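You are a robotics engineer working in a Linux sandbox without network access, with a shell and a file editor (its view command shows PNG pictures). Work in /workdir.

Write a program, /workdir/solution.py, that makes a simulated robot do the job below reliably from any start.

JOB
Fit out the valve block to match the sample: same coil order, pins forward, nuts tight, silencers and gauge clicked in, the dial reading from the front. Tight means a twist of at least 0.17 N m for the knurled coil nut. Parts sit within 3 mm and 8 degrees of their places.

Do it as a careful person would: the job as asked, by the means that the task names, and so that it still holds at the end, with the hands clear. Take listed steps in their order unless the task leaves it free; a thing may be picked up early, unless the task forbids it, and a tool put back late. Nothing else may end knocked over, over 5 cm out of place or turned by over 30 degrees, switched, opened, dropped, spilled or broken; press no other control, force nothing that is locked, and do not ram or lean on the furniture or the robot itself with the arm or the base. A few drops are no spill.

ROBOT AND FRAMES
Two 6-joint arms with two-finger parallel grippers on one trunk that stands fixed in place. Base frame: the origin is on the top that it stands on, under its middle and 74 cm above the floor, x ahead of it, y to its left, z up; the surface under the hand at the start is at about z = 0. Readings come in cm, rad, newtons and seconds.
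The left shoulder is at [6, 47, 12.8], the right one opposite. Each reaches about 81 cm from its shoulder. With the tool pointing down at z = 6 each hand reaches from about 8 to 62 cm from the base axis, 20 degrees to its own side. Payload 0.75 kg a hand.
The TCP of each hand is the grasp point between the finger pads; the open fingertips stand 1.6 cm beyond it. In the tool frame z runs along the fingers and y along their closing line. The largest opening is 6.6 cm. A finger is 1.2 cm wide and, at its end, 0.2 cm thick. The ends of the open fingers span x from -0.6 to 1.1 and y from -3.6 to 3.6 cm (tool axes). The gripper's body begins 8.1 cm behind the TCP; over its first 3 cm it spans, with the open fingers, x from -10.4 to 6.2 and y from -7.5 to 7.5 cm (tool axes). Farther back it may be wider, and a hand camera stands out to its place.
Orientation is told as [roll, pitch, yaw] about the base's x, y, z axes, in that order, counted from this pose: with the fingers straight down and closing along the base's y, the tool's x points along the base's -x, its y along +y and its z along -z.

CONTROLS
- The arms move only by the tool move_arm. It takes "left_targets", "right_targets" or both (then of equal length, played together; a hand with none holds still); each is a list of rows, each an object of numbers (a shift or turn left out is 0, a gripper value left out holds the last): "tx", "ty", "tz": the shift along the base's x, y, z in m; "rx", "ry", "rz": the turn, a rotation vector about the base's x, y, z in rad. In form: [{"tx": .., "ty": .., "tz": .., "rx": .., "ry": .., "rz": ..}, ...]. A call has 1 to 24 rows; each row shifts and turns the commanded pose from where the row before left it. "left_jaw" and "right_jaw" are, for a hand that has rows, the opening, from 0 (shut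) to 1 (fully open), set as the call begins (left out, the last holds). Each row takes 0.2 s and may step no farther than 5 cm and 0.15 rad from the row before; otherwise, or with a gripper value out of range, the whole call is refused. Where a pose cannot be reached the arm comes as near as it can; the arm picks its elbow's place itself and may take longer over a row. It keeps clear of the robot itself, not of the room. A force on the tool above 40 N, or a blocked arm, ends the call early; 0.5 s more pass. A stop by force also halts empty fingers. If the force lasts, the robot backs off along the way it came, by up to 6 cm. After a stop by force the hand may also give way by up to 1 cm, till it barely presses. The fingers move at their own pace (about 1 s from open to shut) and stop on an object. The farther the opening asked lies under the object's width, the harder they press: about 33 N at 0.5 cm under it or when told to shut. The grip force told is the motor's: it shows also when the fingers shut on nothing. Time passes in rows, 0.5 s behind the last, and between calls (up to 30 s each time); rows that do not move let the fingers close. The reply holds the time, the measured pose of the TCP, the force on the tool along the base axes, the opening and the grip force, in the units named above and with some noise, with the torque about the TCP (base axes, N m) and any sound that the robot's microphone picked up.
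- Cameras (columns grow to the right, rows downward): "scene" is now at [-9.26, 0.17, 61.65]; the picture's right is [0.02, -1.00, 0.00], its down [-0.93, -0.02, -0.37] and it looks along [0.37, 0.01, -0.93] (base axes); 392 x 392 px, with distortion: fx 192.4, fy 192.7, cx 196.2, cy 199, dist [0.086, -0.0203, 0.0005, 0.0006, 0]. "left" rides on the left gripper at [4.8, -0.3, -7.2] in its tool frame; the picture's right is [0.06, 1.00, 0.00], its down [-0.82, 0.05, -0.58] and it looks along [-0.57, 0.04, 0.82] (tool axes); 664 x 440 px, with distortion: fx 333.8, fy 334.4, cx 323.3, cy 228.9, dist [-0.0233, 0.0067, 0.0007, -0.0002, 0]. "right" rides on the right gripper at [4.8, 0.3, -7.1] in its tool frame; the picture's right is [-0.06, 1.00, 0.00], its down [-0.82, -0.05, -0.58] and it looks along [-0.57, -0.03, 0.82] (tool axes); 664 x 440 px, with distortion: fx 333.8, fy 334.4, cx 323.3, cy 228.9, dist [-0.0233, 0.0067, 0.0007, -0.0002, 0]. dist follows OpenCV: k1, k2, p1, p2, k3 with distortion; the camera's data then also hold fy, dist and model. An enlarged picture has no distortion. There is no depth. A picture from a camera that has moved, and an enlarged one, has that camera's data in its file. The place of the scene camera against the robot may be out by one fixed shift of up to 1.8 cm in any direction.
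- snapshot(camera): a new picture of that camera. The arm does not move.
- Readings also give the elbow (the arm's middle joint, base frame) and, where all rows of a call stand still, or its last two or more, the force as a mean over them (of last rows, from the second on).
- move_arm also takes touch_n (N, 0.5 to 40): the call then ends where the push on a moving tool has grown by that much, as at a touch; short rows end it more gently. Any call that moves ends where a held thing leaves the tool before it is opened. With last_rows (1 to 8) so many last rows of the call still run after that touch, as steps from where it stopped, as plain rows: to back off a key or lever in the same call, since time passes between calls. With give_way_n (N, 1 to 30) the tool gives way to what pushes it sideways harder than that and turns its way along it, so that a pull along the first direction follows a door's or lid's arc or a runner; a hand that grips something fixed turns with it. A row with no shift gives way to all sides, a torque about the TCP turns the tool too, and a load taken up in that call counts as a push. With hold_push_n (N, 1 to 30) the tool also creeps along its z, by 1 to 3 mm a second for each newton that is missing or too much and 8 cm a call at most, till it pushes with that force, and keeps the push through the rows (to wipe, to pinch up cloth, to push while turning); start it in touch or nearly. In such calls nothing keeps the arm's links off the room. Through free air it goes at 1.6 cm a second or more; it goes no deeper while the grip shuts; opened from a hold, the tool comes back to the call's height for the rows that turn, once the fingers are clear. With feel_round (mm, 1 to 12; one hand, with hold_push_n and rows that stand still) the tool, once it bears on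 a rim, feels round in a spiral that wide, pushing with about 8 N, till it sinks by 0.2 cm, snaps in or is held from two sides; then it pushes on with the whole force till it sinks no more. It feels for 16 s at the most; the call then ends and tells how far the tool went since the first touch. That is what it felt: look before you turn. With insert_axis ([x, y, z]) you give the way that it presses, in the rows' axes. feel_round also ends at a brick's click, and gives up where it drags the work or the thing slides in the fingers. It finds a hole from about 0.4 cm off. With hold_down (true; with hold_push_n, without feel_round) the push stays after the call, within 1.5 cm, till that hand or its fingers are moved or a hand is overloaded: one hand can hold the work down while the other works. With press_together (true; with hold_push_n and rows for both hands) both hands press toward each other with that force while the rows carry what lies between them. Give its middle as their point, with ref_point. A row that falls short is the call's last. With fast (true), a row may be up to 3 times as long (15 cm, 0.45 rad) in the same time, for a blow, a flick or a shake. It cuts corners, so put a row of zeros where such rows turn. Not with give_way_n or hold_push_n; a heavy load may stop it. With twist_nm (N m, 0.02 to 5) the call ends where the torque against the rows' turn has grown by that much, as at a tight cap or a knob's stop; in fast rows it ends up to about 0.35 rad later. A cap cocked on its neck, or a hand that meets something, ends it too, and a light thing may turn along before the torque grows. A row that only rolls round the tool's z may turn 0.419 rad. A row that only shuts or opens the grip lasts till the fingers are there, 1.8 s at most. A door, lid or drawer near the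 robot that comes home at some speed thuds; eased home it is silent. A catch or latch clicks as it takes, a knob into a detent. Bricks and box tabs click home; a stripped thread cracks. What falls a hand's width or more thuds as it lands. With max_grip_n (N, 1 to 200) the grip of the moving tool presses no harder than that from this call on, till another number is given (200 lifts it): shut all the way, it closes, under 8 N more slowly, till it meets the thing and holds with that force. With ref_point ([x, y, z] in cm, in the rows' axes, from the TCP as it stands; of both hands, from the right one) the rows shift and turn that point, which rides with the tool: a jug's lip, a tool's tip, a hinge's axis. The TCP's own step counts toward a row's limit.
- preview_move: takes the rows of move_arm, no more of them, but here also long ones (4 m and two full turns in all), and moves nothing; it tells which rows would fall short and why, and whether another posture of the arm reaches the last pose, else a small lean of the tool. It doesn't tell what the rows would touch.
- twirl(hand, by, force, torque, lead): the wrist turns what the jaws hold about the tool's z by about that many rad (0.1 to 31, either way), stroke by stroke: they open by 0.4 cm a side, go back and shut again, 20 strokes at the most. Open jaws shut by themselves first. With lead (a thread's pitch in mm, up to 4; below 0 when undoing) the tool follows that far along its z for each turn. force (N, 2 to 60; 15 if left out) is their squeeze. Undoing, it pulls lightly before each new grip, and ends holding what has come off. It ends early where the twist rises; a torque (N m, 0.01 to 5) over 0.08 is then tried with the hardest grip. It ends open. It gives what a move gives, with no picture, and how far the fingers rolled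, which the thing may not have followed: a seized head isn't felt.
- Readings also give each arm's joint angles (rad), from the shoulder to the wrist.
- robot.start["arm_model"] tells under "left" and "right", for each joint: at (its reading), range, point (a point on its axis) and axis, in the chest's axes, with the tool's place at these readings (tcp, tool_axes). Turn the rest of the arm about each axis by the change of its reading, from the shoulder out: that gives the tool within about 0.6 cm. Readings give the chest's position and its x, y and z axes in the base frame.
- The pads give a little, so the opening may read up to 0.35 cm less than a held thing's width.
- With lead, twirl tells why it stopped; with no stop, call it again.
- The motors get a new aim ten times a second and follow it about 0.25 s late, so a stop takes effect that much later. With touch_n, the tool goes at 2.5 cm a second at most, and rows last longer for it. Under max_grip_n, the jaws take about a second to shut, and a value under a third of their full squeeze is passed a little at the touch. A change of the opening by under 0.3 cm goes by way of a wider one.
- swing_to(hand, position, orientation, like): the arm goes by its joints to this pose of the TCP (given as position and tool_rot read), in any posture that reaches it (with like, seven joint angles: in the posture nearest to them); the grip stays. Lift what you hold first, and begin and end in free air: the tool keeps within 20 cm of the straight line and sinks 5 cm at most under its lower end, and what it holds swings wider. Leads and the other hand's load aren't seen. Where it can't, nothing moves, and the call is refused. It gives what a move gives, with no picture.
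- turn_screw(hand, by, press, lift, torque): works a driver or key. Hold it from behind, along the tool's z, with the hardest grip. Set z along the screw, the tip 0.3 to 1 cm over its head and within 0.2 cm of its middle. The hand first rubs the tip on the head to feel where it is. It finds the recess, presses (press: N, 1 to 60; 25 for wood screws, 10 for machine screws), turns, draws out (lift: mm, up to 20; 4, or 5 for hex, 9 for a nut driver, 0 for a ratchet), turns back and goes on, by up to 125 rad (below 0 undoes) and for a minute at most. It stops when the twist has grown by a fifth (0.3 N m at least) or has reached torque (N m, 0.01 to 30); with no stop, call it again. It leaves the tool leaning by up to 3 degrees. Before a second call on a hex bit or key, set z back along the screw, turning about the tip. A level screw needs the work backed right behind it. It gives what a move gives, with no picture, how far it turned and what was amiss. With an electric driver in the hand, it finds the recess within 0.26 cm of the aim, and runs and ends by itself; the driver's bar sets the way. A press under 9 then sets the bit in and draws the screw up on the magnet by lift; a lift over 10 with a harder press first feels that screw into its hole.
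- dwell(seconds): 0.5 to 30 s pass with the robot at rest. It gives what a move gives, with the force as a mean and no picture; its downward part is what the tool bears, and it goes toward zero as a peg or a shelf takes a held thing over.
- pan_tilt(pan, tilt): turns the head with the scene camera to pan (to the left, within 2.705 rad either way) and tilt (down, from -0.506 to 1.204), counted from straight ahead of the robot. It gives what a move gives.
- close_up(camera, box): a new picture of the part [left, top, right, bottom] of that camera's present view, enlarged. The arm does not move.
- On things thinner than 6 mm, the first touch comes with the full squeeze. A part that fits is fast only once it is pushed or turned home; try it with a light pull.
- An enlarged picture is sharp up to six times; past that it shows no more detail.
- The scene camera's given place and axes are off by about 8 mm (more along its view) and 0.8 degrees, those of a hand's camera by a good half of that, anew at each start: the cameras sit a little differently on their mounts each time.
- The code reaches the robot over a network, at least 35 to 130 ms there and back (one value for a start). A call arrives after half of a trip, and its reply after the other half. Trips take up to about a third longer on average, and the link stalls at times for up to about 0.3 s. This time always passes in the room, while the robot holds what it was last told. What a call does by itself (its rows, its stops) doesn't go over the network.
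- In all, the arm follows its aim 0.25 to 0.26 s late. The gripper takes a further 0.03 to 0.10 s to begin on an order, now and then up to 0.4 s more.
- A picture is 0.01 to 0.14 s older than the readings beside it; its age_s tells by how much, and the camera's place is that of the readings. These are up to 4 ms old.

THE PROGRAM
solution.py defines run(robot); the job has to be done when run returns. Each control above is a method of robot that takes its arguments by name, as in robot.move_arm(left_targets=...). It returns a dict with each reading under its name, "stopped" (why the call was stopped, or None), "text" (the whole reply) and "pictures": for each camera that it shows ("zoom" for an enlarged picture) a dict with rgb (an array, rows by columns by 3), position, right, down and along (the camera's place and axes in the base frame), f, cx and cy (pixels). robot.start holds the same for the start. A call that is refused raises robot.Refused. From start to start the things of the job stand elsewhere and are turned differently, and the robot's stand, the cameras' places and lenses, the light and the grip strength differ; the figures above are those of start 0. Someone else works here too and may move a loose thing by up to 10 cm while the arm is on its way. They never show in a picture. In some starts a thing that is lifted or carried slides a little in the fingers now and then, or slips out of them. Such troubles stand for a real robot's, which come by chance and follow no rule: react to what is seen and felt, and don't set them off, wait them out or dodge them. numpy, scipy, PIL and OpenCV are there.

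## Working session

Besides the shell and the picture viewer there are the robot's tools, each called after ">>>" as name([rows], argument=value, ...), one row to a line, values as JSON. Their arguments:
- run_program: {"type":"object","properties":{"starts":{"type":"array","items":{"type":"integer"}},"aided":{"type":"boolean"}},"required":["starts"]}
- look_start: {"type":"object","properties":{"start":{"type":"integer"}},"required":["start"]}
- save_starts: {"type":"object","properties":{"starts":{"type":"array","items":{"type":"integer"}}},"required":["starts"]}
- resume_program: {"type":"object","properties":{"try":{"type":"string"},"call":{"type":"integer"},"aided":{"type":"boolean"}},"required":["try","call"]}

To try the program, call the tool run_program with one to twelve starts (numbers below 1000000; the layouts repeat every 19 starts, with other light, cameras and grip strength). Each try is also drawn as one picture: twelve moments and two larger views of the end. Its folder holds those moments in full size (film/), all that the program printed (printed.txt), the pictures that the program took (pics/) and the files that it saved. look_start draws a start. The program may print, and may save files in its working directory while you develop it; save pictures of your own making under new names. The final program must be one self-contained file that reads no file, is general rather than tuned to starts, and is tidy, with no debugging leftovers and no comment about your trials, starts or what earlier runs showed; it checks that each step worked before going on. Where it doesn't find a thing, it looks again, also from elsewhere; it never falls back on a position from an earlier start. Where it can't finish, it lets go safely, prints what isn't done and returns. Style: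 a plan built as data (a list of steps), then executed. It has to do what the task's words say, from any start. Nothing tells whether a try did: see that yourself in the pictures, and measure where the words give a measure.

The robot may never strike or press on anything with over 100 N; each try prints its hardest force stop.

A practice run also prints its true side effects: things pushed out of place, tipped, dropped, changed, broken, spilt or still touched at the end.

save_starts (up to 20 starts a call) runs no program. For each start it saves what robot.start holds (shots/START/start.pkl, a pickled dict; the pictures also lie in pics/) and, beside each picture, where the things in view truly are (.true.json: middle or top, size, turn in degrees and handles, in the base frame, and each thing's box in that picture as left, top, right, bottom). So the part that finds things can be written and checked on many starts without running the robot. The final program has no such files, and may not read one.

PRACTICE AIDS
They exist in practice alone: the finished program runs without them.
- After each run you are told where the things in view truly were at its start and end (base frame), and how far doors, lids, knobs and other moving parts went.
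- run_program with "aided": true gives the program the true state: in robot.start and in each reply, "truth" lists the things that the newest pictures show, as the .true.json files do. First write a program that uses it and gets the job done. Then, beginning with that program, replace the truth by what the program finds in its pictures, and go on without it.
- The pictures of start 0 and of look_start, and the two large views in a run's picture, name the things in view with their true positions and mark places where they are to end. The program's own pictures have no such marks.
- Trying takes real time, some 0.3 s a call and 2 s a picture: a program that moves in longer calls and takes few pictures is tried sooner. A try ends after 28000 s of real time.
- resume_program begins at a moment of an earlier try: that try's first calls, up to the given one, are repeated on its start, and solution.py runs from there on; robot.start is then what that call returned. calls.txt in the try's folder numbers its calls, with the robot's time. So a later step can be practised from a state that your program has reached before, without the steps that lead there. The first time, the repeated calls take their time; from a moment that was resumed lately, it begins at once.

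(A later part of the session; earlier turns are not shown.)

```bash
cd /workdir; cat src/c_shapes* src/d_finding*
```

```text
# ---------------------------------------------------------------------------- what things look like

PORTS = [shift(0, y, 0) for y in (6.2, 0, -6.2)]
TUBES = [shift(6.6, y, 0) for y in (5.2, 0, -5.2)]
LEDGES = [shift(0.2, y, 0) for y in (3.1, -3.1)]
BLOCK_HEIGHT, VALVE_TOP, COIL_TOP, TUBE_TOP, PORT_DEPTH = 2.4, 2.8, 5.8, 7.0, 1.5
BLUE_RING, RED_NEEDLE, BRASS = (-0.7, 0, 0.7), (1, -0.5, -0.5), (0.45, 0.2, -0.65)
NEEDLE_AT_ZERO = np.radians(135)

BLOCK = Shape(
    [box((4.2, 8.7), (tube[1, 3] - 1.4, tube[1, 3] + 1.4), (0, VALVE_TOP)) for tube in TUBES],
    [round_edge(0.795, 0, BLUE_RING, 32, port[:2, 3]) for port in PORTS]
    + [round_edge(0.095, 2.88, DARK, 10, (4.65, tube[1, 3] + y)) for tube in TUBES for y in (-0.9, 0.9)]
    + [round_edge(0.3, TUBE_TOP, ANY, 12, tube[:2, 3]) for tube in TUBES])
BLOCK_BODY = box((-2.3, 9.2), (-9.6, 9.6), (-BLOCK_HEIGHT, 0))
TUBE = lathed([(0.39, VALVE_TOP), (0.39, TUBE_TOP)])
SAMPLE_ROOM = [box((front, 11), (-10, 10), (-BLOCK_HEIGHT, top)) for front, top in ((-2.5, 3.8), (3.6, 7.6), (8.8, 13))]
POLE, ARM_BASE = lathed([(3.0, 0), (3.0, 60)]), lathed([(6.5, 0), (6.5, 15)])
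BROWN, BOARD_TOP = (0.73, -0.05, -0.68), 2.2


def fingers(width):
    """The two fingers in the tool's frame."""
    sections = [(1.6, -0.27, 0.78, 0.25), (-4.6, -1.5, 2.0, 2.6)]
    return [Solid([(x, side * (width / 2 + y), z) for z, back, front, thick in sections
                   for x in (back, front) for y in (0.08, thick)]) for side in (1, -1)]


@functools.lru_cache(None)
def hand_points(width):
    """Points all over the fingers, the camera and the gripper's body, in the tool's frame."""
    points = []
    for side in (1, -1):
        for x_tip, x_root in ((-0.27, -1.5), (0.25, 0.25), (0.78, 2.0)):
            for y_tip, y_root in ((0, 0), (0.3, 2.6)):
                points.append(np.linspace((x_tip, side * (width / 2 + y_tip), 1.6),
                                          (x_root, side * (width / 2 + y_root), -4.6), 9))
    points.append(list(itertools.product(np.linspace(-10.4, 6.2, 9), np.linspace(-7.5, 7.5, 7), (-8.1, -11.1))))
    points.append(list(itertools.product((4.0, 5.3, 6.6), (-2.2, 0, 2.2), (-6.2, -8.0))))
    return np.vstack(points)


# The fingers close on the middle point, along that line of the part or else across its axis, where
# it has that width. The TCP stays that far short of the middle.
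Grip = namedtuple("Grip", "middle line width short")


class Part:
    """A kind of part. Its frame lies in the middle of its foot; x points to its back.

    It shows as a spot of that tone and radius about the eye point. The lies are the turns in which
    it may rest: upright, halfway over and any others. So many of them are usual.
    """

    def __init__(self, name, shape, tone, spot, eye, grips, lies, usual=1, has_stem=False, is_round=True,
                 has_front=False):
        self.name, self.shape, self.tone, self.spot, self.eye = name, shape, tone, spot, (0, 0, eye)
        self.grips, self.middle, self.lies, self.usual = grips, grips[0].middle, [np.eye(4), *lies], usual
        self.has_stem, self.is_round, self.has_front = has_stem, is_round, has_front

    def solids(self, frame):
        return [solid.moved(frame) for solid in self.shape.solids]

    def lowest(self, frame):
        return apply(frame, self.shape.corners)[:, 2].min()

    def resting(self, lie):
        """The pose in which the part rests, so turned, on the origin."""
        return shift(*-apply(lie, self.middle)[:2], -self.lowest(lie)) @ lie

    def ways_to_rest(self, tumbled):
        return [turn(z=yaw) @ self.resting(lie) for lie in self.lies[:None if tumbled else self.usual]
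                for yaw in np.arange(1 if self.is_round and abs(lie[2, 2]) > 0.99 else 20) * np.pi / 10]

    def overlap(self, frame, other, place):
        """The share in which this part and another one overlap, seen from above."""
        outlines = [cv2.convexHull(apply(at, part.shape.corners)[:, :2].astype(np.float32))
                    for part, at in ((self, frame), (other, place))]
        return cv2.intersectConvexConvex(*outlines)[0] / min(map(cv2.contourArea, outlines))


COIL_BODY = Solid(np.vstack([ring + np.sign(ring) * (1.17, 0.77, 0)
                             for ring in (circle(0.33, 0, 16), circle(0.33, 3, 16))]))
COIL_SOCKET = box((-1.78, -1.5), (-0.88, 0.88), (0.7, 2.7), DARK)
COIL_PINS = Shape([COIL_BODY, COIL_SOCKET, box((-2.68, -1.78), (-0.3, 0.3), (1.06, 1.14), BRASS)]
                  + [box((-2.68, -1.78), (y - 0.04, y + 0.04), (1.6, 2.2), BRASS) for y in (-0.52, 0.52)])
COIL_TWINS = [shift(z=1.5) @ turn(y=quarters * np.pi / 2) @ turn(z=yaw) @ shift(z=-1.5)
              for quarters in range(4) for yaw in (0, np.pi)]
COIL_GRIPS = [Grip((0, 0, 1.8), (0, 1, 0), 2.2, 0.45), Grip((0, 0, 1.5), (0, 0, 1), 3.0, 0.8),
              Grip((-0.14, 0, 2.46), (1, 0, 0), 3.28, 1.6)]
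ON_END, UPSIDE_DOWN = turn(y=np.pi / 2), turn(y=np.pi)


def coil(colour):
    tone = (colour - colour.mean()) / norm(colour - colour.mean())
    shape = Shape([Solid(COIL_BODY.corners, tone), COIL_SOCKET, box((-2.7, -1.8), (-0.6, 0.6), (1.05, 2.2))],
                  [round_edge(0.42, 2.89, DARK, 16)])
    return Part("coil", shape, tone, 1.5, 2.9, COIL_GRIPS, [ON_END, turn(x=np.pi / 2)], is_round=False, has_front=True)


NUT = Part(
    "nut",
    Shape([lathed([(0.8, 0), (0.8, 0.4)], ANY), lathed([(1.16, 0.4), (1.16, 1.33), (1.14, 1.4)], ANY)],
          [round_edge(0.43, height, ANY, 16) for height in (0, 1.4)]
          + [round_edge(1.14, height, ANY, 24) for height in (0.4, 1.4)]),
    DARK, 1.2, 0.8, [Grip((0, 0, 0.85), None, 2.35, 1.05), Grip((0, 0, 0.65), None, 2.35, 1.4)], [ON_END])
NUT_FACES = Shape([Solid(solid.corners) for solid in NUT.shape.solids],
                  [round_edge(0.43, 1.4, ANY), round_edge(0.43, 0, ANY), round_edge(0.8, 0, ANY)])
NUT_TWIN = shift(z=1.8) @ UPSIDE_DOWN
SILENCER = Part(
    "silencer",
    Shape([lathed([(0.28, 0), (0.38, 0.1), (0.38, 1.5)], DARK), lathed([(0.8, 1.5), (0.8, 2.03)], DARK),
           lathed([(0.78, 2.03), (0.78, 4.57), (0.6, 4.9)], ANY)], [round_edge(0.6, 4.9, ANY, 10)]),
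    LIGHT, 0.9, 3.8, [Grip((0, 0, 3.5), None, 1.56, 0.3), Grip((0, 0, 2.7), None, 1.56, 0.9)],
    [ON_END, UPSIDE_DOWN], usual=2, has_stem=True)
GAUGE = Part(
    "gauge",
    Shape([lathed([(0.3, 0), (0.38, 0.1), (0.38, 1.5)], ANY), lathed([(0.75, 1.5), (0.75, 2.4)], DARK),
           lathed([(2.0, 2.4), (2.0, 4.0)], DARK)], [round_edge(1.835, 3.93, LIGHT, 64)]),
    LIGHT, 1.8, 3.9, [Grip((0, 0, 3.2), None, 4.0, 0.5)], [ON_END, UPSIDE_DOWN, turn(y=0.955)],
    has_stem=True, has_front=True)

COIL_SEATS = [tube @ shift(z=VALVE_TOP) for tube in TUBES]
NUT_SEATS = [tube @ shift(z=COIL_TOP) for tube in TUBES]
PORT_SEATS = [port @ shift(z=-PORT_DEPTH) for port in PORTS]
SAMPLE_COILS = [COIL_BODY.moved(seat) for seat in COIL_SEATS]
SAMPLE = Shape(SAMPLE_COILS + [solid for part, seat in zip([NUT] * 3 + [SILENCER, GAUGE, SILENCER], NUT_SEATS + PORT_SEATS)
                               for solid in part.solids(seat)],
               [round_edge(1.835, 3.93 - PORT_DEPTH, LIGHT, 48)])


# ---------------------------------------------------------------------------- finding things

PINS_HIDDEN = 0.43
FLOORS = (0.4, 2.3, 5.4, 8.6)
ON_A_LEVEL, ANYHOW = (1.0, 1.0, 1.0, 0.006, 0.006, 0.2), (1.0, 1.0, 1.0, 0.2, 0.2, 0.2)


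def blobs(view, mask, height, smallest, largest):
    """The pixels of each patch of the mask whose width, taken at that height, is in the range."""
    count, labels, stats, middles = cv2.connectedComponentsWithStats(mask.astype(np.uint8))
    for label in range(1, count):
        width = stats[label, 2:4].max() / view.scale(view.meet_level(middles[label], height))
        if stats[label, 4] >= 12 and smallest < width < largest:
            yield np.argwhere(labels == label)[:, ::-1].astype(float)


def find_block(view, guess=None):
    """The best fit of the block in the view, by its blue port rings; None if it is not there."""
    height = BLOCK_HEIGHT if guess is None else guess[2, 3]
    eye = view.camera[:3, 3]
    rings = [view.meet_level((pixels.min(0) + pixels.max(0)) / 2, height)
             for pixels in blobs(view, view.rgb @ BLUE_RING > 30, height, 1.1, 2.3)]
    starts = []
    for left, right in itertools.permutations(rings, 2):
        for first, second in itertools.combinations(PORTS, 2):
            ratio = (first[1, 3] - second[1, 3]) / norm(left - right)
            start = (shift(*eye + ratio * (left - eye))
                     @ turn(z=np.arctan2(*(left - right)[1::-1]) - np.pi / 2) @ inverse(first))
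            if abs(ratio - 1) < (0.07 if guess is None else 0.25) and (guess is None or (
                    norm(gap(start, guess)[:2]) < 5 and abs(gap(start, guess)[5]) < 0.3)):
                starts.append(start)
    best = None
    for tilt in (0,) if guess is None else (0, 0.03, -0.03, 0.06, -0.06, 0.09, -0.09):
        for start in starts:
            fit = Fit(BLOCK, [view], start @ turn(y=tilt), [0.5] * 3 + [0.04] * 3, 0.2)
            if best is None or fit.support * fit.count > best.support * best.count:
                best = fit
        if best and best.support > 0.9:
            break
    return best if best and best.support > 0.55 else None


def find_boards(view):
    """The brown kit board, as far as the view shows it."""
    for pixels in blobs(view, view.rgb @ BROWN > 0.35 * view.rgb.mean(2), BOARD_TOP, 6, 25):
        hull = cv2.convexHull(pixels.astype(np.float32))[:, 0]
        area, outline = cv2.intersectConvexConvex(
            *(np.float32([view.meet_level(pixel, height)[:2] for pixel in hull]) for height in (0, BOARD_TOP)))
        if area > 20:
            yield Solid([(x, y, z) for x, y in outline[:, 0] for z in (-BOARD_TOP, BOARD_TOP)])


def spots(view, tone, radius, floor, most=8):
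    """The places where a spot of that tone and radius shows, the clearest first."""
    size = 0.7 * radius * view.scale(view.meet_level(view.size / 2, floor))
    layer = view.rgb @ np.array(tone, np.float32)
    stand_out = cv2.GaussianBlur(layer, (0, 0), 0.7 * size) - cv2.GaussianBlur(layer, (0, 0), 1.5 * size)
    peaks = np.argwhere((stand_out > 5) & (stand_out == cv2.dilate(stand_out, np.ones((int(2 * size) | 1,) * 2))))
    return peaks[np.argsort(-stand_out[tuple(peaks.T)])[:most], ::-1].astype(float)


def has_colour(view, part, frame):
    """Whether the view shows all of a part at that pose, and the part's colour there."""
    if not view.holds(view.project(apply(frame, part.shape.corners))).all():
        return False
    if not part.is_round:
        inside = 0.8 * COIL_BODY.corners + (0, 0, 0.3)
        colours = view.colours(view.project(apply(frame, inside)))
        tints = colours - colours.mean(1, keepdims=True)
        return np.mean(tints @ part.tone > np.maximum(0.88 * norm(tints), 0.3 * colours.mean(1))) > 0.5
    colour = np.median(view.colours(view.project(apply(frame, circle(0.55 * part.spot, part.eye[2], 12)))), axis=0)
    level = colour.mean() / np.median(view.rgb[::8, ::8].mean(2))
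    shade_fits = level < 0.85 if part.tone is DARK else level > 0.7 or (part is GAUGE and not is_upright(frame))
    return shade_fits and norm(colour - colour.mean()) < 0.3 * colour.mean() + 5


def find_parts(view, part, floor=0.5, tumbled=False, near=None):
    """The likeness and pose of each such part that the view seems to show, anywhere or near a point."""
    found = []
    for tone in [part.tone] + [DARK] * (tumbled and part is GAUGE):
        for pixel in spots(view, tone, part.spot, floor):
            if near is not None and norm((view.meet_level(pixel, floor + part.middle[2]) - near)[:2]) > 4:
                continue
            best = {}
            for way in part.ways_to_rest(tumbled):
                eye = apply(way, part.eye if is_upright(way) else part.middle)
                guess = shift(*view.meet_level(pixel, floor + eye[2]) - eye) @ way
                likeness, frame = scan(part.shape, view, guess, max(1.2, part.spot * tumbled))
                lie = tuple(way[2].round(1))
                if likeness > best.get(lie, [0])[0] and has_colour(view, part, frame):
                    best[lie] = likeness, frame
            found += best.values()
    return found


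def with_front(views, part, frame, tumbled=False):
    """The pose turned as a coil's pins, a nut's collar or the gauge's needle tell."""
    if part is NUT and tumbled and abs(frame[2, 2]) > 0.7:
        return max(frame, frame @ NUT_TWIN, key=lambda twin: Fit(NUT_FACES, views, twin, [0.01] * 6, 0.03).support)
    if not part.is_round:
        twins = [frame @ twin for twin in COIL_TWINS[:None if tumbled else 2]]
        return max((twin for twin in twins if twin[2, 0] < 0.9), default=frame,
                   key=lambda twin: np.mean([scan(COIL_PINS, view, twin, 0.15)[0] or PINS_HIDDEN for view in views]))
    if part is not GAUGE or not is_upright(frame):
        return frame
    rings = np.array([circle(radius, 3.9, 180) for radius in np.linspace(0.6, 1.3, 8)])
    redness = (views[-1].colours(views[-1].project(apply(frame, rings))) @ RED_NEEDLE).mean(0)
    weight = (redness - (redness.max() + np.median(redness)) / 2).clip(0)
    return frame @ turn(z=np.arctan2(*(weight @ rings[0])[1::-1]) - NEEDLE_AT_ZERO)


def match(views, part, guess, radius=0.3, spread=ON_A_LEVEL, axes=np.eye(4), front=True, tumbled=False):
    """The score, up to 1, and the exact pose of a part that the last view shows near the guess."""
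    frame = scan(part.shape, views[-1], guess, radius)[1]
    for used in (views[-1:], views):
        fit = Fit(part.shape, used, frame, spread, axes=axes)
        frame = fit.pose @ turn(z=heading(inverse(fit.pose) @ guess) * part.is_round)
        frame = with_front(used, part, frame, tumbled) if front else frame
    return (fit.support + np.mean([scan(part.shape, view, frame)[0] for view in views])) / 2, frame


def identify(views, part, guess, tumbled):
    """The score and pose of the best match for such a part around the guess, however it rests."""
    middle = apply(guess, part.middle)
    spread = ANYHOW if tumbled else ON_A_LEVEL
    fits = [match(views, part, guess, 1.0, spread, tumbled=tumbled)]
    for ordered in itertools.permutations(views):
        found = [entry for floor in FLOORS for entry in find_parts(ordered[-1], part, floor, tumbled, middle)]
        fits += [match(ordered, part, frame, 0.3, spread, tumbled=tumbled)
                 for _, frame in sorted(found, key=lambda entry: -entry[0])[:20 if tumbled else 4]]
    score, frame = max((entry for entry in fits if norm((apply(entry[1], part.middle) - middle)[:2]) < 3.5),
                       key=lambda entry: entry[0], default=(0, guess))
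    if tumbled and frame[2, 2] > 0.994:
        frame = match(views, part, shift(*frame[:3, 3]) @ turn(z=heading(frame)))[1]
    return score, frame


def find_sample(view, gauge):
    """The likeness and pose of a finished block around that gauge, and its coils' colours."""
    middle = view.meet_level(view.project(apply(gauge, GAUGE.eye)), BLOCK_HEIGHT - PORT_DEPTH + GAUGE.eye[2])
    scans = [scan(SAMPLE, view, shift(*middle[:2], BLOCK_HEIGHT) @ turn(z=yaw), 1.0)
             for yaw in np.arange(90) * np.pi / 45]
    frame = Fit(SAMPLE, [view], max(scans, key=lambda entry: entry[0])[1], [1, 1, 1, 0.01, 0.01, 0.05]).pose
    colours = []
    for body in SAMPLE_COILS:
        middle = body.corners.mean(0)
        points = np.vstack([middle + (body.corners - middle) * (1, 1, share) for share in (-0.7, -0.2, 0.3, 0.8)])
        eye = apply(inverse(frame), view.camera[:3, 3])
        shown = ~np.any([solid.hides(eye, points, -0.15) for solid in SAMPLE.solids], axis=0)
        seen = view.colours(view.project(apply(frame, middle + 0.9 * (points[shown] - middle))))
        tint = norm(seen - seen.mean(1, keepdims=True))
        colours.append(np.median(seen[tint >= np.percentile(tint, 70)], axis=0))
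    coloured = all(norm(colour - colour.mean()) > 0.2 * colour.mean() for colour in colours)
    return scan(SAMPLE, view, frame)[0] * coloured, frame, colours
```

```bash
cd /workdir; cat src/e_arm* src/f_bench*
```

```text
# ---------------------------------------------------------------------------- the arms

JOINTS = [0, 1, 3, 4, 5, 6]
FULL_OPENING = 6.6
LOADED_HAND = np.vstack([hand_points(4.0), (0, 0, 4.5)])


class Chain:
    """The kinematics of one arm."""

    def __init__(self, model, chest):
        self.rest = np.array(model["at"])[JOINTS]
        self.limits = np.array(model["range"])[JOINTS]
        self.points = apply(chest, np.array(model["point"])[JOINTS])
        self.axes = np.array(model["axis"])[JOINTS] @ chest[:3, :3].T
        self.axes /= norm(self.axes)[:, None]
        self.tool = chest @ from_axes(model["tool_axes"], model["tcp"])
        self.foot = self.points[0, :2]

    def links(self, joints):
        frames = [np.eye(4)]
        for axis, point, angle in zip(self.axes, self.points, joints - self.rest):
            rotation = cv2.Rodrigues(axis * angle)[0]
            frames.append(frames[-1] @ pose(rotation, point - rotation @ point))
        return np.array(frames)

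    def forward(self, joints):
        return self.links(joints)[-1] @ self.tool

    def jacobian(self, joints, point):
        """How a point that rides on the tool shifts and turns with each joint."""
        frames = self.links(joints)[:-1]
        axes = np.einsum("nij,nj->ni", frames[:, :3, :3], self.axes)
        points = np.einsum("nij,nj->ni", frames[:, :3, :3], self.points) + frames[:, :3, 3]
        return np.vstack([np.cross(axes, point - points).T, axes.T])

    def solve(self, target, joints=None):
        """The joints for a pose, near the given ones or else with the elbow up."""
        fresh = joints is None
        if fresh:
            bearing = [np.arctan2(*(frame[1::-1, 3] - self.foot[::-1])) for frame in (target, self.tool)]
            joints = np.array([self.rest[0] + self.axes[0, 2] * wrap(bearing[0] - bearing[1]), 0.1, 1.4, 0, 1.5, 0])
            joints[5] = np.sign(self.axes[5] @ self.tool[:3, 2]) * heading(inverse(self.forward(joints)) @ target)
        for _ in range(30):
            here = self.forward(joints)
            step = np.linalg.lstsq(self.jacobian(joints, here[:3, 3]), gap(here, target), rcond=None)[0]
            joints = joints + step / max(1, np.abs(step).max() / 0.4)
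            if np.abs(step).max() < 1e-5:
                return wrap(joints) if fresh else joints
        raise Trouble("a pose is out of reach")


class Arm:
    """One arm. Poses are true ones: its calibration leads from the readings to them."""

    def __init__(self, robot, side):
        self.robot, self.side = robot, side
        start = robot.start
        self.chain = Chain(start["arm_model"][side], from_axes(start["chest axes"], start["chest position"]))
        self.heard = ""
        self.note(start)
        self.lens = start["pictures"][side]
        self.told_mount = inverse(self.chain.forward(self.read)) @ told_camera(self.lens)
        self.errors = np.zeros(18)
        self.command = None
        self.opening = FULL_OPENING
        self.lag_change = np.zeros((2, 6))
        self.hurdles = []

    def note(self, reply):
        rotation = Rotation.from_euler("xyz", reply[self.side + "_tool_rot"]).as_matrix()
        told = pose(rotation, reply[self.side + "_position"]) @ DOWN
        self.read = self.chain.solve(told, np.array(reply[self.side + "_joint angles"])[JOINTS])
        self.width = reply[self.side + "_gripper_width"]
        self.force = np.array(reply[self.side + "_wrist_force"])
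        self.twist = abs(reply[self.side + "_wrist_torque"][2])
        self.heard += " ".join(line for line in reply["text"].splitlines() if line.startswith("heard"))
        return reply

    def stand(self, errors):
        return shift(*self.chain.foot) @ from_vector(errors[12:]) @ shift(*-self.chain.foot)

    def true_tool(self, read, errors):
        """The errors are those of the six joints, of the camera's mount and of the arm's stand."""
        return self.stand(errors) @ self.chain.forward(read + errors[:6])

    def true_mount(self, errors):
        return from_vector(errors[6:12]) @ self.told_mount

    @property
    def tool(self):
        return self.true_tool(self.read, self.errors)

    @property
    def mount(self):
        return self.true_mount(self.errors)

    def joints_for(self, target, near=None):
        """The readings at which the tool is truly at the target."""
        seed = None if near is None else near + self.errors[:6]
        return self.chain.solve(inverse(self.stand(self.errors)) @ target, seed) - self.errors[:6]

    def posture(self, target, bend=0.42):
        """The readings for the target, with the elbow bent that much at least; None if it is out of reach."""
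        try:
            joints = self.joints_for(target)
        except Trouble:
            return None
        low, high = self.chain.limits.T
        return joints if ((joints > low + (0.12, 0.12, bend, 0.12, 0.12, 0.12)) & (joints < high - 0.12)).all() else None

    def reaches(self, target, bend=0.42):
        return self.posture(target, bend) is not None

    def lags(self, joints):
        """How far each joint trails its command when it last moved up, and when down."""
        radius = norm(self.chain.forward(joints)[:2, 3] - self.chain.foot)
        return self.lag_change + 1e-3 * np.array([[-2.5, 0.16 * radius - 5, 1, -2, -3, -2.5],
                                                  [2.5, 0.68 * radius - 3, 10, 2, 3, 2.5]])

    def anchor(self):
        """Makes the command known again by giving it as a whole pose."""
        command = self.read - self.lags(self.read)[1]
        target = self.chain.forward(command)
        orientation = Rotation.from_matrix((target @ DOWN.T)[:3, :3]).as_euler("xyz")
        self.note(self.robot.swing_to(hand=self.side, position=target[:3, 3].tolist(),
                                      orientation=orientation.tolist(), like=np.insert(command, 2, 0).tolist()))
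        self.command = command

    def message(self, rows):
        keys = ("tx", "ty", "tz", "rx", "ry", "rz")
        return {self.side + "_targets": [dict(zip(keys, np.r_[row[:3] / 100, row[3:]].tolist())) for row in rows]}

    def send(self, rows, **options):
        """Moves by rows of shift and turn. Raises when the arm is stopped or falls short."""
        for first in range(0, len(rows), 24):
            reply = self.note(self.robot.move_arm(**self.message(rows[first:first + 24]), **options))
            if reply["stopped"] or ("out of reach" in reply["text"] and np.any(rows)):
                self.command = None
                raise Stopped(f"the {self.side} arm was stopped: {reply['stopped'] or 'out of reach'}")

    def follow(self, path, free=True, **options):
        """Takes the readings along a path of joints, with commands that allow for the lag."""
        if self.command is None:
            self.anchor()
        lag, before, commands = self.read - self.command, self.read, [self.command]
        for joints in path:
            way = np.sign(joints - before) * (np.abs(joints - before) > 1e-4)
            up, down = self.lags(joints)
            lag = np.where(way > 0, up, np.where(way < 0, down, lag))
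            if before is self.read:
                commands.append(before - lag)
            commands.append(joints - lag)
            before = joints
        rows = []
        for step in self.steps(commands):
            pieces = int(max(norm(step[:3]) / 4.8, norm(step[3:]) / 0.145)) + 1
            rows += [step / pieces] * pieces
        self.send(rows + [np.zeros(6)], **options)
        self.command = commands[-1]
        if free:
            change = np.clip(self.read - self.command - lag, -0.01, 0.01)
            self.lag_change += 0.6 * change * np.array([way > 0, way < 0])

    def steps(self, path):
        frames = [self.chain.forward(joints) for joints in path]
        return [gap(start, end) for start, end in zip(frames, frames[1:])]

    def leg(self, start, end):
        """A path between two postures that runs no lower than the straight line, and over the hurdles."""
        ends = [self.chain.forward(joints) for joints in (start, end)]
        count = int(max(norm(gap(*ends)[:3]) / 3.0, np.abs(end - start).max() / 0.11)) + 1
        path = []
        for share in np.arange(1, count + 1) / count:
            joints = start + share * (end - start)
            frame = self.chain.forward(joints)
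            frame[2, 3] = max(frame[2, 3], (1 - share) * ends[0][2, 3] + share * ends[1][2, 3])
            while share < 1 and any(solid.distance(apply(frame, LOADED_HAND)).min() < 3 for solid in self.hurdles):
                frame[2, 3] += 1
            path.append(self.chain.solve(frame, joints))
        return path

    def clearance(self, joints):
        """How far the hand stays from the head's pole and from its own upper arm."""
        points = apply(self.chain.forward(joints), LOADED_HAND)[:, :2]
        return min(norm(points).min() - 3.0, norm(points - self.chain.foot).min() - 6.0)

    def route(self, start, end):
        """The legs between two postures. Where room is short, the hand goes out to roll."""
        direct = self.leg(start, end)
        if min(map(self.clearance, direct)) > min(3.0, self.clearance(start), self.clearance(end)) - 0.3:
            return [direct]
        roomy = self.chain.solve(shift(30, self.chain.foot[1] / 2, 21) @ DOWN)[:5]
        stops = [start, np.r_[roomy, start[5]], np.r_[roomy, end[5]], end]
        return [self.leg(*pair) for pair in zip(stops, stops[1:])]

    def can_follow(self, legs):
        """Whether the arm gets along these legs without meeting the robot."""
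        stride = sum(map(len, legs)) // (24 - len(legs)) + 1
        path = [self.read if self.command is None else self.command]
        path += [joints for leg in legs for joints in leg[::-stride][::-1]]
        try:
            return "fall short" not in self.robot.preview_move(**self.message(self.steps(path)))["text"]
        except self.robot.Refused:
            return False

    def can_visit(self, *targets):
        try:
            stops = [self.read, *map(self.joints_for, targets)]
            return self.can_follow([leg for pair in zip(stops, stops[1:]) for leg in self.route(*pair)])
        except Trouble:
            return False

    def travel(self, target):
        self.follow([joints for leg in self.route(self.read, self.joints_for(target)) for joints in leg])

    def glide(self, target, pace=1.0, free=True, **options):
        """Goes to a pose in a straight line, by so many cm a row."""
        start, path = self.tool, [self.read]
        step = gap(start, target)
        count = int(max(norm(step[:3]) / pace, norm(step[3:]) / 0.1)) + 1
        for share in np.arange(1, count + 1) / count:
            frame = pose((turn(*share * step[3:]) @ start)[:3, :3], start[:3, 3] + share * step[:3])
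            path.append(self.joints_for(frame, path[-1]))
        self.follow(path[1:], free, **options)

    def withdraw(self, target, pace):
        """Glides to the target, drawn toward the shoulder if it is out of reach."""
        inward = self.chain.foot - target[:2, 3]
        nearer = [shift(*share * inward) @ target for share in np.arange(0, 0.2, 0.01)]
        self.glide(next((frame for frame in nearer if self.reaches(frame, 0.25)), target), pace)

    def settle(self, target, point=(0, 0, 0), within=0.04, leeway=0.3):
        """Corrects the pose until a point of the tool is in its place, with some leeway in height."""
        for attempt in range(10):
            error = np.r_[apply(target, point) - apply(self.tool, point), gap(self.tool, target)[3:]]
            error[2] *= abs(error[2]) > leeway
            if norm(error * (1, 1, 1, 3, 3, 3)) < within * (1.2 + 0.12 * attempt):
                return
            slope = self.chain.jacobian(self.read, apply(self.chain.forward(self.read), point))
            wrist = np.linalg.solve(slope, error)[3:]
            wrist *= np.abs(wrist) > 0.005
            rest = np.linalg.solve(slope[:3, :3], error[:3] - slope[:3, 3:] @ wrist)
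            rest *= np.abs(rest) * norm(slope[:3, :3].T) > 0.4 * within
            self.follow([self.read + np.r_[rest, wrist]])
        error = apply(target, point) - apply(self.tool, point)
        if norm(error[:2]) > 0.3 or abs(error[2]) > leeway + 0.4:
            raise Trouble(f"the {self.side} hand does not get to its place")

    def roll(self, angle, pace=0.4, **options):
        """Turns the last joint alone, to that reading."""
        if self.command is None:
            self.anchor()
        count = int(abs(angle - self.command[5]) / pace) + 1
        axis = self.chain.jacobian(self.command, np.zeros(3))[3:, 5]
        self.send([np.r_[0, 0, 0, axis * (angle - self.command[5]) / count]] * count + [np.zeros(6)], **options)
        self.command = np.r_[self.command[:5], angle]

    def grip(self, opening, force=200):
        """Sets the opening and waits for the fingers. The last opening above zero is kept in mind."""
        self.opening = opening or self.opening
        self.send([np.zeros(6)] * 5, **{self.side + "_jaw": opening / FULL_OPENING}, max_grip_n=force)

    def look(self, points, margin=0.0):
        """An enlarged view of the points, and so many cm around them, with the hand's camera."""
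        camera = self.tool @ self.mount
        around = margin * np.vstack([camera[:3, :2].T, -camera[:3, :2].T])
        pixels = View(self.lens, camera).project(np.reshape(points, (-1, 1, 3)) + around).reshape(-1, 2)
        size = np.array(self.lens["rgb"].shape[1::-1])
        low, high = pixels.min(0).clip(0, size), pixels.max(0).clip(0, size)
        half = size / 2 * np.clip(((high - low) / size).max(), 0.2, 1)
        middle = np.clip((low + high) / 2, half, size - half)
        frame = np.r_[middle - half, middle + half].round().astype(int).tolist()
        view = View(self.robot.close_up(camera=self.side, box=frame)["pictures"]["zoom"], camera)
        view.blinds = [(solid.moved(self.tool), 0.06) for solid in fingers(self.width)]
        return view


# ---------------------------------------------------------------------------- the bench

TRAVEL_HEIGHT = 14.5
SURVEY_TILES = [(x, y) for x in (27, -2, 56) for y in (0, 29, -29)]
CALIBRATION_VIEWS = [(0, 0, 0), (0, 0.25, 0), (0.7, 0, 0.2), (1.5, 0, 0), (2.3, -0.15, 0), (3.1, 0, 0),
                     (-2.3, 0.15, 0), (-1.5, 0, 0), (-0.7, 0, -0.2), (0, -0.25, 0)]


class Bench:
    """The two arms, the head camera and where the block is."""

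    def __init__(self, robot):
        self.robot = robot
        self.arms = [Arm(robot, "left"), Arm(robot, "right")]
        self.block = None
        self.sightings = []
        self.head_shift = np.zeros(3)
        self.head = None

    @staticmethod
    def rise(arm):
        if arm.tool[2, 3] < TRAVEL_HEIGHT - 1:
            arm.withdraw(shift(z=TRAVEL_HEIGHT - arm.tool[2, 3]) @ arm.tool, 2.0)

    def park(self, arm):
        place = shift(*arm.chain.foot + (25, 0), 28) @ DOWN
        if norm(gap(arm.tool, place)[:3]) > 3:
            self.rise(arm)
            arm.travel(place)

    def make_way(self, arm):
        for other in self.arms:
            if other is not arm:
                self.park(other)
        self.rise(arm)

    def can_go(self, arm, *tools):
        if not all(map(arm.reaches, tools)):
            return False
        self.make_way(arm)
        return arm.can_visit(*tools)

    def go(self, arm, tool):
        """Takes a hand to a pose high above the bench, with the other one out of the way."""
        self.make_way(arm)
        arm.travel(tool)

    def head_view(self, x, y, half=18.0):
        """An enlarged view of a square of the bench with the head camera."""
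        if self.head is None:
            self.robot.pan_tilt(pan=0.0, tilt=1.2)
            self.head = self.robot.snapshot(camera="scene")["pictures"]["scene"]
        whole = View(self.head)
        flat = (whole.project(box((x - half, x + half), (y - half, y + half), (0, 4)).corners) - whole.centre)
        square = (flat ** 2).sum(1, keepdims=True) / whole.focal ** 2
        pixels = whole.centre + flat * np.polyval([self.head["dist"][1], self.head["dist"][0], 1], square)
        frame = np.r_[pixels.min(0), pixels.max(0)].clip(0, np.tile(whole.size, 2)).round().astype(int)
        picture = self.robot.close_up(camera="scene", box=frame.tolist())["pictures"]["zoom"]
        return View(picture, shift(*self.head_shift) @ told_camera(picture))

    def overview(self):
        """Views of the whole bench with the head camera."""
        for arm in self.arms:
            self.park(arm)
        for x, y in SURVEY_TILES:
            yield self.head_view(x, y)

    def other_views(self):
        """Views from high above with the hands' cameras, from the middle of the bench outward."""
        places = itertools.product((32, 15, 48, -2), (38, 19, 0, -19, -38))
        for x, y in sorted(places, key=lambda place: np.hypot(place[0] - 28, place[1])):
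            for arm, yaw in itertools.product(self.arms, (0, np.pi)):
                camera = shift(x, y, 36) @ turn(z=yaw + np.pi / 2) @ DOWN
                tool = camera @ shift(y=4) @ turn(x=-0.25) @ inverse(arm.mount)
                if self.can_go(arm, tool):
                    self.go(arm, tool)
                    yield arm.look((x, y, 0), 16)
                    break

    def locate_block(self):
        for arm in self.arms:
            self.park(arm)
        for view in itertools.chain([self.head_view(20, 0)], self.overview(), self.other_views()):
            fit = find_block(view)
            if fit and fit.count > 100:
                place = view.meet_level(view.project(fit.pose[:3, 3]), BLOCK_HEIGHT)
                self.block = shift(*place) @ turn(z=heading(fit.pose))
                return
        raise Trouble("the valve block is not to be seen")

    def align_head(self):
        """Learns from the block how the head camera's place is off."""
        for arm in self.arms:
            self.park(arm)
        fit = find_block(self.head_view(*self.block[:2, 3]))
        if fit and fit.count > 100:
            self.head_shift += self.block[:3, 3] - fit.pose[:3, 3]

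    def calibrate(self, arm):
        """Looks at the block from all round, to learn how the arm's readings and camera are off."""
        aim = apply(self.block, (3.0, 0, 2.5))
        good = 0
        for yaw, pitch, roll in CALIBRATION_VIEWS:
            attitude = turn(z=yaw * np.sign(arm.chain.foot[1]) * -1) @ turn(roll, pitch, 0) @ DOWN
            target = shift(*aim - apply(attitude @ arm.mount, (0, -3.5, 18.0))) @ attitude
            if not self.can_go(arm, target):
                continue
            self.go(arm, target)
            view = arm.look(apply(self.block, np.vstack(BLOCK.marks)[:, :3]), 1.2 if good else 3.5)
            fit = find_block(view, self.block)
            if fit and fit.count > 80:
                good += 1
                self.sightings.append((arm, arm.read, view, fit))
                self.adjust()
        if good < 5:
            raise Trouble(f"the {arm.side} hand does not see the block well enough")

    def adjust(self):
        """Finds the block's pose and the arms' errors that explain all sightings best."""
        noise = np.diag(np.square([0.012] * 3 + [0.0008] * 3))
        weights = [np.linalg.cholesky(np.linalg.inv(np.linalg.inv(fit.information + np.eye(6)) + noise)).T
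                   for *_, fit in self.sightings]
        spread = np.tile([0.03] * 6 + [0.45] * 3 + [0.007] * 3 + [0.12] * 3 + [0.003] * 3, 2)

        def unpack(values):
            return shift(values[0], values[1], BLOCK_HEIGHT) @ turn(z=values[2]), values[3:].reshape(2, -1)

        def residuals(values):
            block, errors = unpack(values)
            found = [values[3:] / spread, (values[:2] - self.block[:2, 3]) / 2.0]
            for (arm, read, view, fit), weight in zip(self.sightings, weights):
                own = errors[self.arms.index(arm)]
                camera = arm.true_tool(read, own) @ arm.true_mount(own)
                miss = weight @ to_vector(inverse(fit.pose) @ view.camera @ inverse(camera) @ block)
                found.append(miss / (1 + (norm(miss) / 6) ** 2) ** 0.25)
            return np.concatenate(found)

        start = np.r_[self.block[:2, 3], heading(self.block), self.arms[0].errors, self.arms[1].errors]
        result = least_squares(residuals, start, x_scale=np.r_[1, 1, 0.03, spread], max_nfev=12)
        self.block, errors = unpack(result.x)
        for arm, values in zip(self.arms, errors):
            arm.errors = values
```

```bash
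cd /workdir; cat src/g_scene* src/h_planner*; cat dev/probe.py
```

```text
# ---------------------------------------------------------------------------- what stands where

def raised(tool):
    """The tool drawn back along its fingers and lifted to the height for travel."""
    back = tool @ shift(z=-3)
    return shift(z=max(TRAVEL_HEIGHT - back[2, 3], 0)) @ back


def strain(arm, tool, opening, obstacles, floor=0.0):
    """How awkward a pose of the tool is; infinite where it is out of reach or lacks room."""
    points = apply(tool, hand_points(opening))
    if tool[2, 2] > -0.5 or points[:, 2].min() < floor + 0.1:
        return np.inf
    room = min(solid.distance(points).min() for solid in obstacles)
    joints = arm.posture(tool) if room > 0.1 else None
    if joints is None or not arm.reaches(raised(tool)):
        return np.inf
    low = points[norm(points - tool[:3, 3]) > 6, 2].min()
    return (2 * max(1 - room, 0) + max(3 - low, 0) + 3 * norm(tool[:2, 2])
            + 0.1 * joints[5] ** 2 + 2 * max(1.2 - joints[2], 0))


def easiest_first(tools, opening, obstacles):
    """Of these pairs of arm and pose, those that have room and are within reach."""
    rated = [(strain(arm, tool, opening, obstacles), arm, tool) for arm, tool in tools]
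    return [entry[1:] for entry in sorted(rated, key=lambda entry: entry[0]) if entry[0] < np.inf]


class Scene:
    """What is known about the things on the bench. Parts are listed as pairs of kind and pose."""

    def __init__(self, bench):
        self.bench = bench
        self.kinds = [NUT, SILENCER, GAUGE]
        self.fixed = [POLE] + [ARM_BASE.moved(shift(*arm.chain.foot)) for arm in bench.arms]
        self.sample = []
        self.tubes = []
        self.boards = []
        self.fitted = []
        self.loose = []
        self.disturbed = set()

    def explore(self):
        """Finds the block, calibrates the arms and reads the sample. Gives its coils in their order."""
        bench = self.bench
        bench.locate_block()
        for arm in bench.arms:
            bench.calibrate(arm)
        bench.align_head()
        views = list(bench.overview())
        sample, colours = self.read_sample(views)
        self.sample = [solid.moved(sample) for solid in SAMPLE_ROOM]
        self.tubes = [TUBE.moved(bench.block @ tube) for tube in TUBES]
        self.fixed += self.sample + self.tubes + [solid.moved(bench.block) for solid in [BLOCK_BODY, *BLOCK.solids]]
        self.boards = [board for view in views for board in find_boards(view)]
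        for arm in bench.arms:
            arm.hurdles = self.sample
        coils = [coil(colour) for colour in colours]
        self.kinds += coils
        self.survey(views)
        return coils

    def read_sample(self, views):
        """The sample's pose and the colours of its coils."""
        for batch in itertools.chain([views], ([view] for view in self.bench.other_views())):
            samples = [find_sample(seen, gauge) for view in batch for likeness, gauge in find_parts(view, GAUGE)
                       if likeness > 0.42 for seen in (view, self.bench.head_view(*gauge[:2, 3], 14))]
            best = max(samples, key=lambda entry: entry[0], default=[0])
            if best[0] > 0.54:
                return best[1:]
        raise Trouble("the sample is not to be seen")

    @staticmethod
    def solids(parts):
        return [solid for part, frame in parts for solid in part.solids(frame)]

    def survey(self, views, missing=None):
        """Renews the list of loose parts where the views show the bench. A missing kind may lie anyhow."""
        found, kept = [], self.loose
        taken = [(solid, 0) for solid in self.sample + self.tubes] + [(solid, 0.6) for solid in self.solids(self.fitted)]
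        for view in views:
            kept = [(part, frame) for part, frame in kept
                    if not view.holds(view.project(apply(frame, part.shape.corners)), 0.05 * view.size[1]).all()]
            for part in self.kinds:
                for likeness, frame in find_parts(view, part, tumbled=part is missing):
                    behind = view.meet_level(view.project(apply(frame, part.eye)), 0)[None]
                    hidden = any(solid.hides(view.camera[:3, 3], behind, margin)[0] for solid, margin in taken)
                    if likeness > (0.4 if part is missing else 0.48) and not hidden:
                        found.append((likeness, part, frame))
        self.loose = []
        for part, frame in [entry[1:] for entry in sorted(found, key=lambda entry: -entry[0])] + kept:
            if all(part.overlap(frame, *other) < 0.2 for other in self.loose):
                self.loose.append((part, frame))

    def find(self, part):
        """The pose of such a part as a hand's camera sees it from close by."""
        for views in itertools.chain([None, self.bench.overview()], ([view] for view in self.bench.other_views())):
            if views:
                self.disturbed.add(part)
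                self.survey(views, part)
            for guess in [frame for kind, frame in self.loose if kind is part][:4]:
                self.loose = [entry for entry in self.loose if entry[1] is not guess]
                frame = self.inspect(part, guess)
                if frame is not None:
                    return frame
        raise Trouble(f"no {part.name} is to be found")

    def close_views(self, part, guess):
        """Views of a part's place from above, each from another side."""
        middle = apply(guess, part.eye)
        above = shift(*middle[:2], TRAVEL_HEIGHT + 1) @ turn(z=heading(guess) * part.has_front)
        tools = [(arm, above @ spin @ turn(y=lean) @ DOWN)
                 for arm in self.bench.arms for spin in SPINS[::2] for lean in (0, 0.3)]
        cameras = []
        for arm, tool in easiest_first(tools, 3.0, self.fixed):
            if all(apart(tool @ arm.mount, camera) > 6 for camera in cameras) and self.bench.can_go(arm, tool):
                self.bench.go(arm, tool)
                view = arm.look(middle, 6.5)
                view.blinds += [(solid, 0.3) for solid in self.solids(self.fitted)]
                view.blinds += [(solid, -0.5) for solid in self.sample]
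                cameras.append(view.camera)
                yield view

    def inspect(self, part, guess):
        """The pose of such a part near the guess, or None. It is no longer listed as loose."""
        looks = self.close_views(part, guess)
        views = list(itertools.islice(looks, 1))
        if not views:
            return None
        score, frame = (0, guess) if part in self.disturbed else identify(views, part, guess, False)
        if score < 0.64:
            views += itertools.islice(looks, 1)
            score, frame = identify(views, part, guess, True)
        if score < 0.52:
            return None
        self.survey(views[-1:])
        self.loose = [entry for entry in self.loose if part.overlap(frame, *entry) < 0.2]
        return frame


# ---------------------------------------------------------------------------- choosing a grasp

Move = namedtuple("Move", "arm grip grasp goal stage")
TO_SEAT, TO_UPRIGHT, TO_HALFWAY, TO_ASIDE = range(4)
LEANS = [(0,), (0, 0.25, -0.25), (0.5, -0.5)]
STEEP_LEANS = [0] + [way * lean for lean in (0.3, 0.61, 0.7, 0.785, 0.87, 0.96) for way in (1, -1)]


def opening_for(grip, frame):
    return grip.width + (1.5 if is_upright(frame) else 0.8)


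def grasps(part, frame, grips, leans):
    """Pairs of a grip and a pose of the tool, in the part's frame, that closes along a level line."""
    stands = abs(frame[2, 2]) > 0.97
    up = np.array([0, 0, np.sign(frame[2, 2])]) if stands else frame[2, :3]
    for grip, lean in itertools.product(grips, leans):
        if grip.line is None and stands:
            lines = [spin[:3, 1] for spin in SPINS]
        else:
            line = np.cross(up, (0, 0, 1)) if grip.line is None else np.array(grip.line)
            lines = [line, -line] if abs(up @ line) < 0.6 else []
        offsets = {(0.25, 0, max(grip.short, least)) for least in (0.6, 1.15, 1.4)}
        hand = hand_points(opening_for(grip, frame))
        for line, offset in itertools.product(lines, [(0, 0, grip.short)] if stands and not lean else offsets):
            side = np.cross(line, up)
            grasp = (from_axes([side, line, np.cross(side, line)], grip.middle) @ turn(y=lean) @ DOWN
                     @ inverse(shift(*offset)))
            if min(solid.distance(apply(grasp, hand)).min() for solid in part.shape.solids) > 0.1:
                yield grip, grasp


def grasp_batches(part, frame):
    """Lists of grasps for a part at that pose, the plainest first."""
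    if is_upright(frame):
        choices = [(part.grips[:1], leans) for leans in LEANS[part.has_stem:]] + [(part.grips[1:], LEANS[1])]
    else:
        choices = [(part.grips, STEEP_LEANS)]
    return (list(grasps(part, frame, *choice)) for choice in choices)


class Planner:
    """Chooses the next move of a part toward its seat, shunning grasps like those tried before.

    Where no hand can bring the part there in one go, it is set down on the way: upright, or else
    halfway over, or else as it lies but with more room around it.
    """

    def __init__(self, scene, part, seat, tried):
        self.scene, self.bench, self.part, self.seat, self.tried = scene, scene.bench, part, seat, tried
        self.obstacles = scene.fixed + scene.solids(scene.fitted + scene.loose)
        self.ratings = {}

    @staticmethod
    def key(frame):
        return tuple(frame[:3].round(2).flat)

    def rate(self, arm, tool, opening, floor=0.0):
        key = arm.side, self.key(tool), opening, round(floor, 1)
        if key not in self.ratings:
            points = apply(tool, hand_points(opening))
            cramp = max((0.2 - board.distance(points).min() for board in self.scene.boards), default=0)
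            self.ratings[key] = strain(arm, tool, opening, self.obstacles, floor) + 8 * max(cramp, 0)
        return self.ratings[key]

    def targets(self, frame, stage):
        """Lists of poses for the part at that stage: on the block, else where it is now."""
        part, block = self.part, self.bench.block
        if stage == TO_SEAT:
            return [[self.seat] if part.has_front else [self.seat @ spin for spin in SPINS]]
        rest = part.resting(pose(frame[:3, :3]) if stage == TO_ASIDE else part.lies[stage == TO_HALFWAY])
        places = [[block @ ledge for ledge in LEDGES], [shift(*apply(frame, part.middle)[:2], part.lowest(frame))]]
        if part.has_stem and stage == TO_UPRIGHT:
            places = [[block @ seat for seat in PORT_SEATS]]
        others = self.scene.fitted + self.scene.loose
        return [[goal for goal in (place @ spin @ rest for place in batch for spin in SPINS[::2])
                 if all(part.overlap(goal, *other) == 0 for other in others)] for batch in places]

    def moves(self, frame, batch, goals, stage):
        """The ways in which one hand can take the part to one of the goals, each with its strain."""
        part = self.part
        floor = part.lowest(frame) + PORT_DEPTH * (part.has_stem and is_upright(frame))
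        for arm, (grip, grasp) in itertools.product(self.bench.arms, batch):
            tool, opening = frame @ grasp, opening_for(grip, frame)
            taking = self.rate(arm, tool, opening, floor) + norm(grasp[:3, 3] - grip.middle)
            taking += 8 * abs((grasp @ arm.mount)[2, 2]) * (not is_upright(frame)) + (grip is not part.grips[0])
            taking += sum(3 * (tool[:3, 1] @ old[:3, 1]) ** 2 + tool[:3, 0] @ old[:3, 0]
                          for old in self.tried if apart(tool, old) < 2)
            rolled = turn(z=-np.arctan2(grasp[1, 2], grasp[0, 2]) * (part.is_round and stage == TO_HALFWAY))
            for goal in goals if taking < np.inf else ():
                putting = self.rate(arm, goal @ rolled @ grasp, opening)
                if putting < np.inf:
                    yield taking + putting, Move(arm, grip, grasp, goal @ rolled, stage)

    def leads_on(self, move):
        """Whether the part gets a stage further from where this move leaves it."""
        return move.stage == TO_SEAT or any(
            any(self.moves(move.goal, batch, goals, move.stage - 1))
            for batch in grasp_batches(self.part, move.goal) for goals in self.targets(move.goal, move.stage - 1))

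    def choose(self, frame, batch, goals, stage):
        """The easiest move that is of use and that the arm can make without meeting the robot."""
        barred = set()
        for _, move in sorted(self.moves(frame, batch, goals, stage), key=lambda entry: entry[0]):
            arm, start, end = move.arm, frame @ move.grasp, move.goal @ move.grasp
            keys = [self.key(move.goal[:, 2:]) if self.part.is_round else self.key(move.goal),
                    (arm.side, self.key(start)), (arm.side, self.key(end))]
            if len(barred) > 30 or barred.intersection(keys):
                continue
            if not self.leads_on(move):
                barred.add(keys[0])
            elif self.bench.can_go(arm, raised(start), start, raised(start), raised(end), end):
                return move
            else:
                barred.add(keys[1 + self.bench.can_go(arm, raised(start), start)])
        return None

    def next_move(self, frame):
        first = TO_SEAT if is_upright(frame) or self.part is SILENCER else TO_UPRIGHT
        for stage in range(first, 1 + (TO_UPRIGHT if is_upright(frame) else TO_ASIDE)):
            for goals in self.targets(frame, stage):
                for batch in grasp_batches(self.part, frame):
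                    move = self.choose(frame, batch, goals, stage)
                    if move:
                        return move
        raise Trouble(f"neither hand can take the {self.part.name} to its place")




# development wrapper: logs calls, prints traces; appended after the sources
import pickle,traceback,sys,time
np.set_printoptions(precision=2,suppress=True,linewidth=200)
def _strip(r):
    r=dict(r)
    if not r.get('pictures'): r.pop('truth',None)
    if 'pictures' in r: r['pictures']={c:{k:v for k,v in p.items() if k!='rgb'} for c,p in r['pictures'].items()}
    return r
_SKIP=('stops so far','left_','right_','chest','clock','head pan','truth','left joints','right joints')
_out=open('trace.txt','w') if '_QUIET' not in globals() else sys.stdout
def _p(*a): print(len(_L.log),*a,file=_out,flush=True)
class _Logged:
    def __init__(s,robot): s._r=robot; s.start=robot.start; s.Refused=robot.Refused; s.log=[]
    def __getattr__(s,name):
        f=getattr(s._r,name)
        def call(**k):
            try: r=f(**k)
            except s.Refused as e: _p('   REFUSED',name,e); raise
            s.log.append((name,k,_strip(r)))
            if name not in('close_up','snapshot','preview_move'):
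                x=[l[:170] for l in r['text'].split('\n') if not l.startswith(_SKIP) and l.strip()]
                if x: _p('   TEXT',name,x)
            return r
        return call
_D=np.array([1,1,1,57.3,57.3,57.3])
def _short(x):
    if isinstance(x,np.ndarray) and x.shape==(4,4): return ' '.join(str(to_vector(x if x[2,2]>-0.5 else x@DOWN)*_D).split())
    if isinstance(x,Part): return x.name
    if isinstance(x,Arm): return x.side
    if isinstance(x,Step): return x.name
    if isinstance(x,Grip): return 'w%.2f'%x.width
    if isinstance(x,(tuple,list)): return '('+', '.join(map(_short,x))+')'
    if isinstance(x,float): return '%.2f'%x
    if isinstance(x,(View,Job,Bench,Scene)): return ''
    if isinstance(x,np.ndarray): return ' '.join(str(x).split())
    return str(x)
def _wrap(cls,name,before=False):
    f=cls.__dict__[name]; static=isinstance(f,staticmethod); f=getattr(cls,name)
    def g(*a,**k):
        if before: _p(name,_short(a[1:]),'cpu %.0f'%time.process_time())
        try: r=f(*a,**k)
        except Trouble as t: _p(' ',name,'TROUBLE',t); raise
        if not before: _p(' ',name,_short(a[1:3]),'->',_short(r))
        return r
    setattr(cls,name,staticmethod(g) if static else g)
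for _n in ('sight','free_roll'): _wrap(Job,_n)
_wrap(Scene,'inspect'); _wrap(Planner,'next_move')
_wrap(Job,'perform',True); _wrap(Job,'recover',True)
_match=match; _M=[]
def match(*a,**k):
    r=_match(*a,**k); _M.append(r); return r
_id=identify
def identify(v,p,g,t):
    r=_id(v,p,g,t); _p('    identify',p.name,len(v),t,'%.2f'%r[0],_short(r[1]),'up',_short(r[1][2,:3])); return r
_si=Job.sight
def _sight(arm,part,guess):
    _M.clear(); r=_si(arm,part,guess); _p('      score %.2f'%_M[0][0]); return r
Job.sight=staticmethod(_sight)
_sl=Job.sight_load
def _sight_load(s,view):
    old=s.load.held; _M.clear()
    try: _sl(s,view)
    finally: _p('    load',s.load.part.name,'like %.2f swung %.2f'%(_M[0][0],max(m[0] for m in _M[1:])),'held',_short(DOWN@s.load.held),'change',_short(gap(old,s.load.held)*_D))
Job.sight_load=_sight_load
_aim=Job.aim
def _a(s,goal):
    r=_aim(s,goal); _p('    aim',_short(gap(goal,r)*_D)); return r
Job.aim=_a
_cf=Job.confirm
def _c(s,arm,step,h):
    _M.clear()
    try: _cf(s,arm,step,h)
    finally:
        if _M: _p('    confirm %.2f'%_M[0][0],_short(gap(s.bench.block@step.seat,_M[0][1])*_D))
Job.confirm=_c
_gl=Arm.glide
def _g(s,target,pace=1.0,free=True,**k):
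    _gl(s,target,pace,free,**k)
    if not free: _p('      push to z %.2f off'%target[2,3],_short(gap(target,s.tool)[:3]),'F',_short(s.force),'w',s.width)
Arm.glide=_g
_rl=Arm.roll
def _r(s,angle,*a,**k):
    try: _rl(s,angle,*a,**k)
    finally:
        if s.width<2.5: _p('      roll %.2f tw'%s.read[5],s.twist,'at',_short(s.tool[:3,3]))
Arm.roll=_r
_print=print
def print(*a,**k):
    _print(*a,**k)
    if 'file' not in k: _p('PRINT',*a)
_survey=Scene.survey
def _sv(s,v,m=None):
    _survey(s,v,m); _p('  survey',' '.join('%s(%.0f,%.0f%s)'%(p.name[:3],f[0,3],f[1,3],'' if f[2,2]>.9 else ' L') for p,f in s.loose))
Scene.survey=_sv
_prep=Scene.explore; _state={}
def _pr(s):
    r=_prep(s); _state.update(block=s.bench.block,errors=[a.errors for a in s.bench.arms],k=len(_L.log),head_shift=s.bench.head_shift,tones=[c.tone for c in r],sample=[x.corners for x in s.sample],boards=[x.corners for x in s.boards]); _p('boards',[_short(np.r_[x.corners.min(0)[:2],x.corners.max(0)[:2]]) for x in s.boards]); _p('block',_short(s.bench.block),len(s.bench.sightings)); return r
Scene.explore=_pr
_run=run
def run(robot):
    global _L
    _L=_Logged(robot); t0=time.time()
    try: _run(_L)
    except Exception: traceback.print_exc(file=sys.stdout)
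    print('calls',len(_L.log),'real %.0f cpu %.0f'%(time.time()-t0,time.process_time()))
    pickle.dump(dict(start=_strip(robot.start),log=_L.log,state=_state),open('log.pkl','wb'))
```

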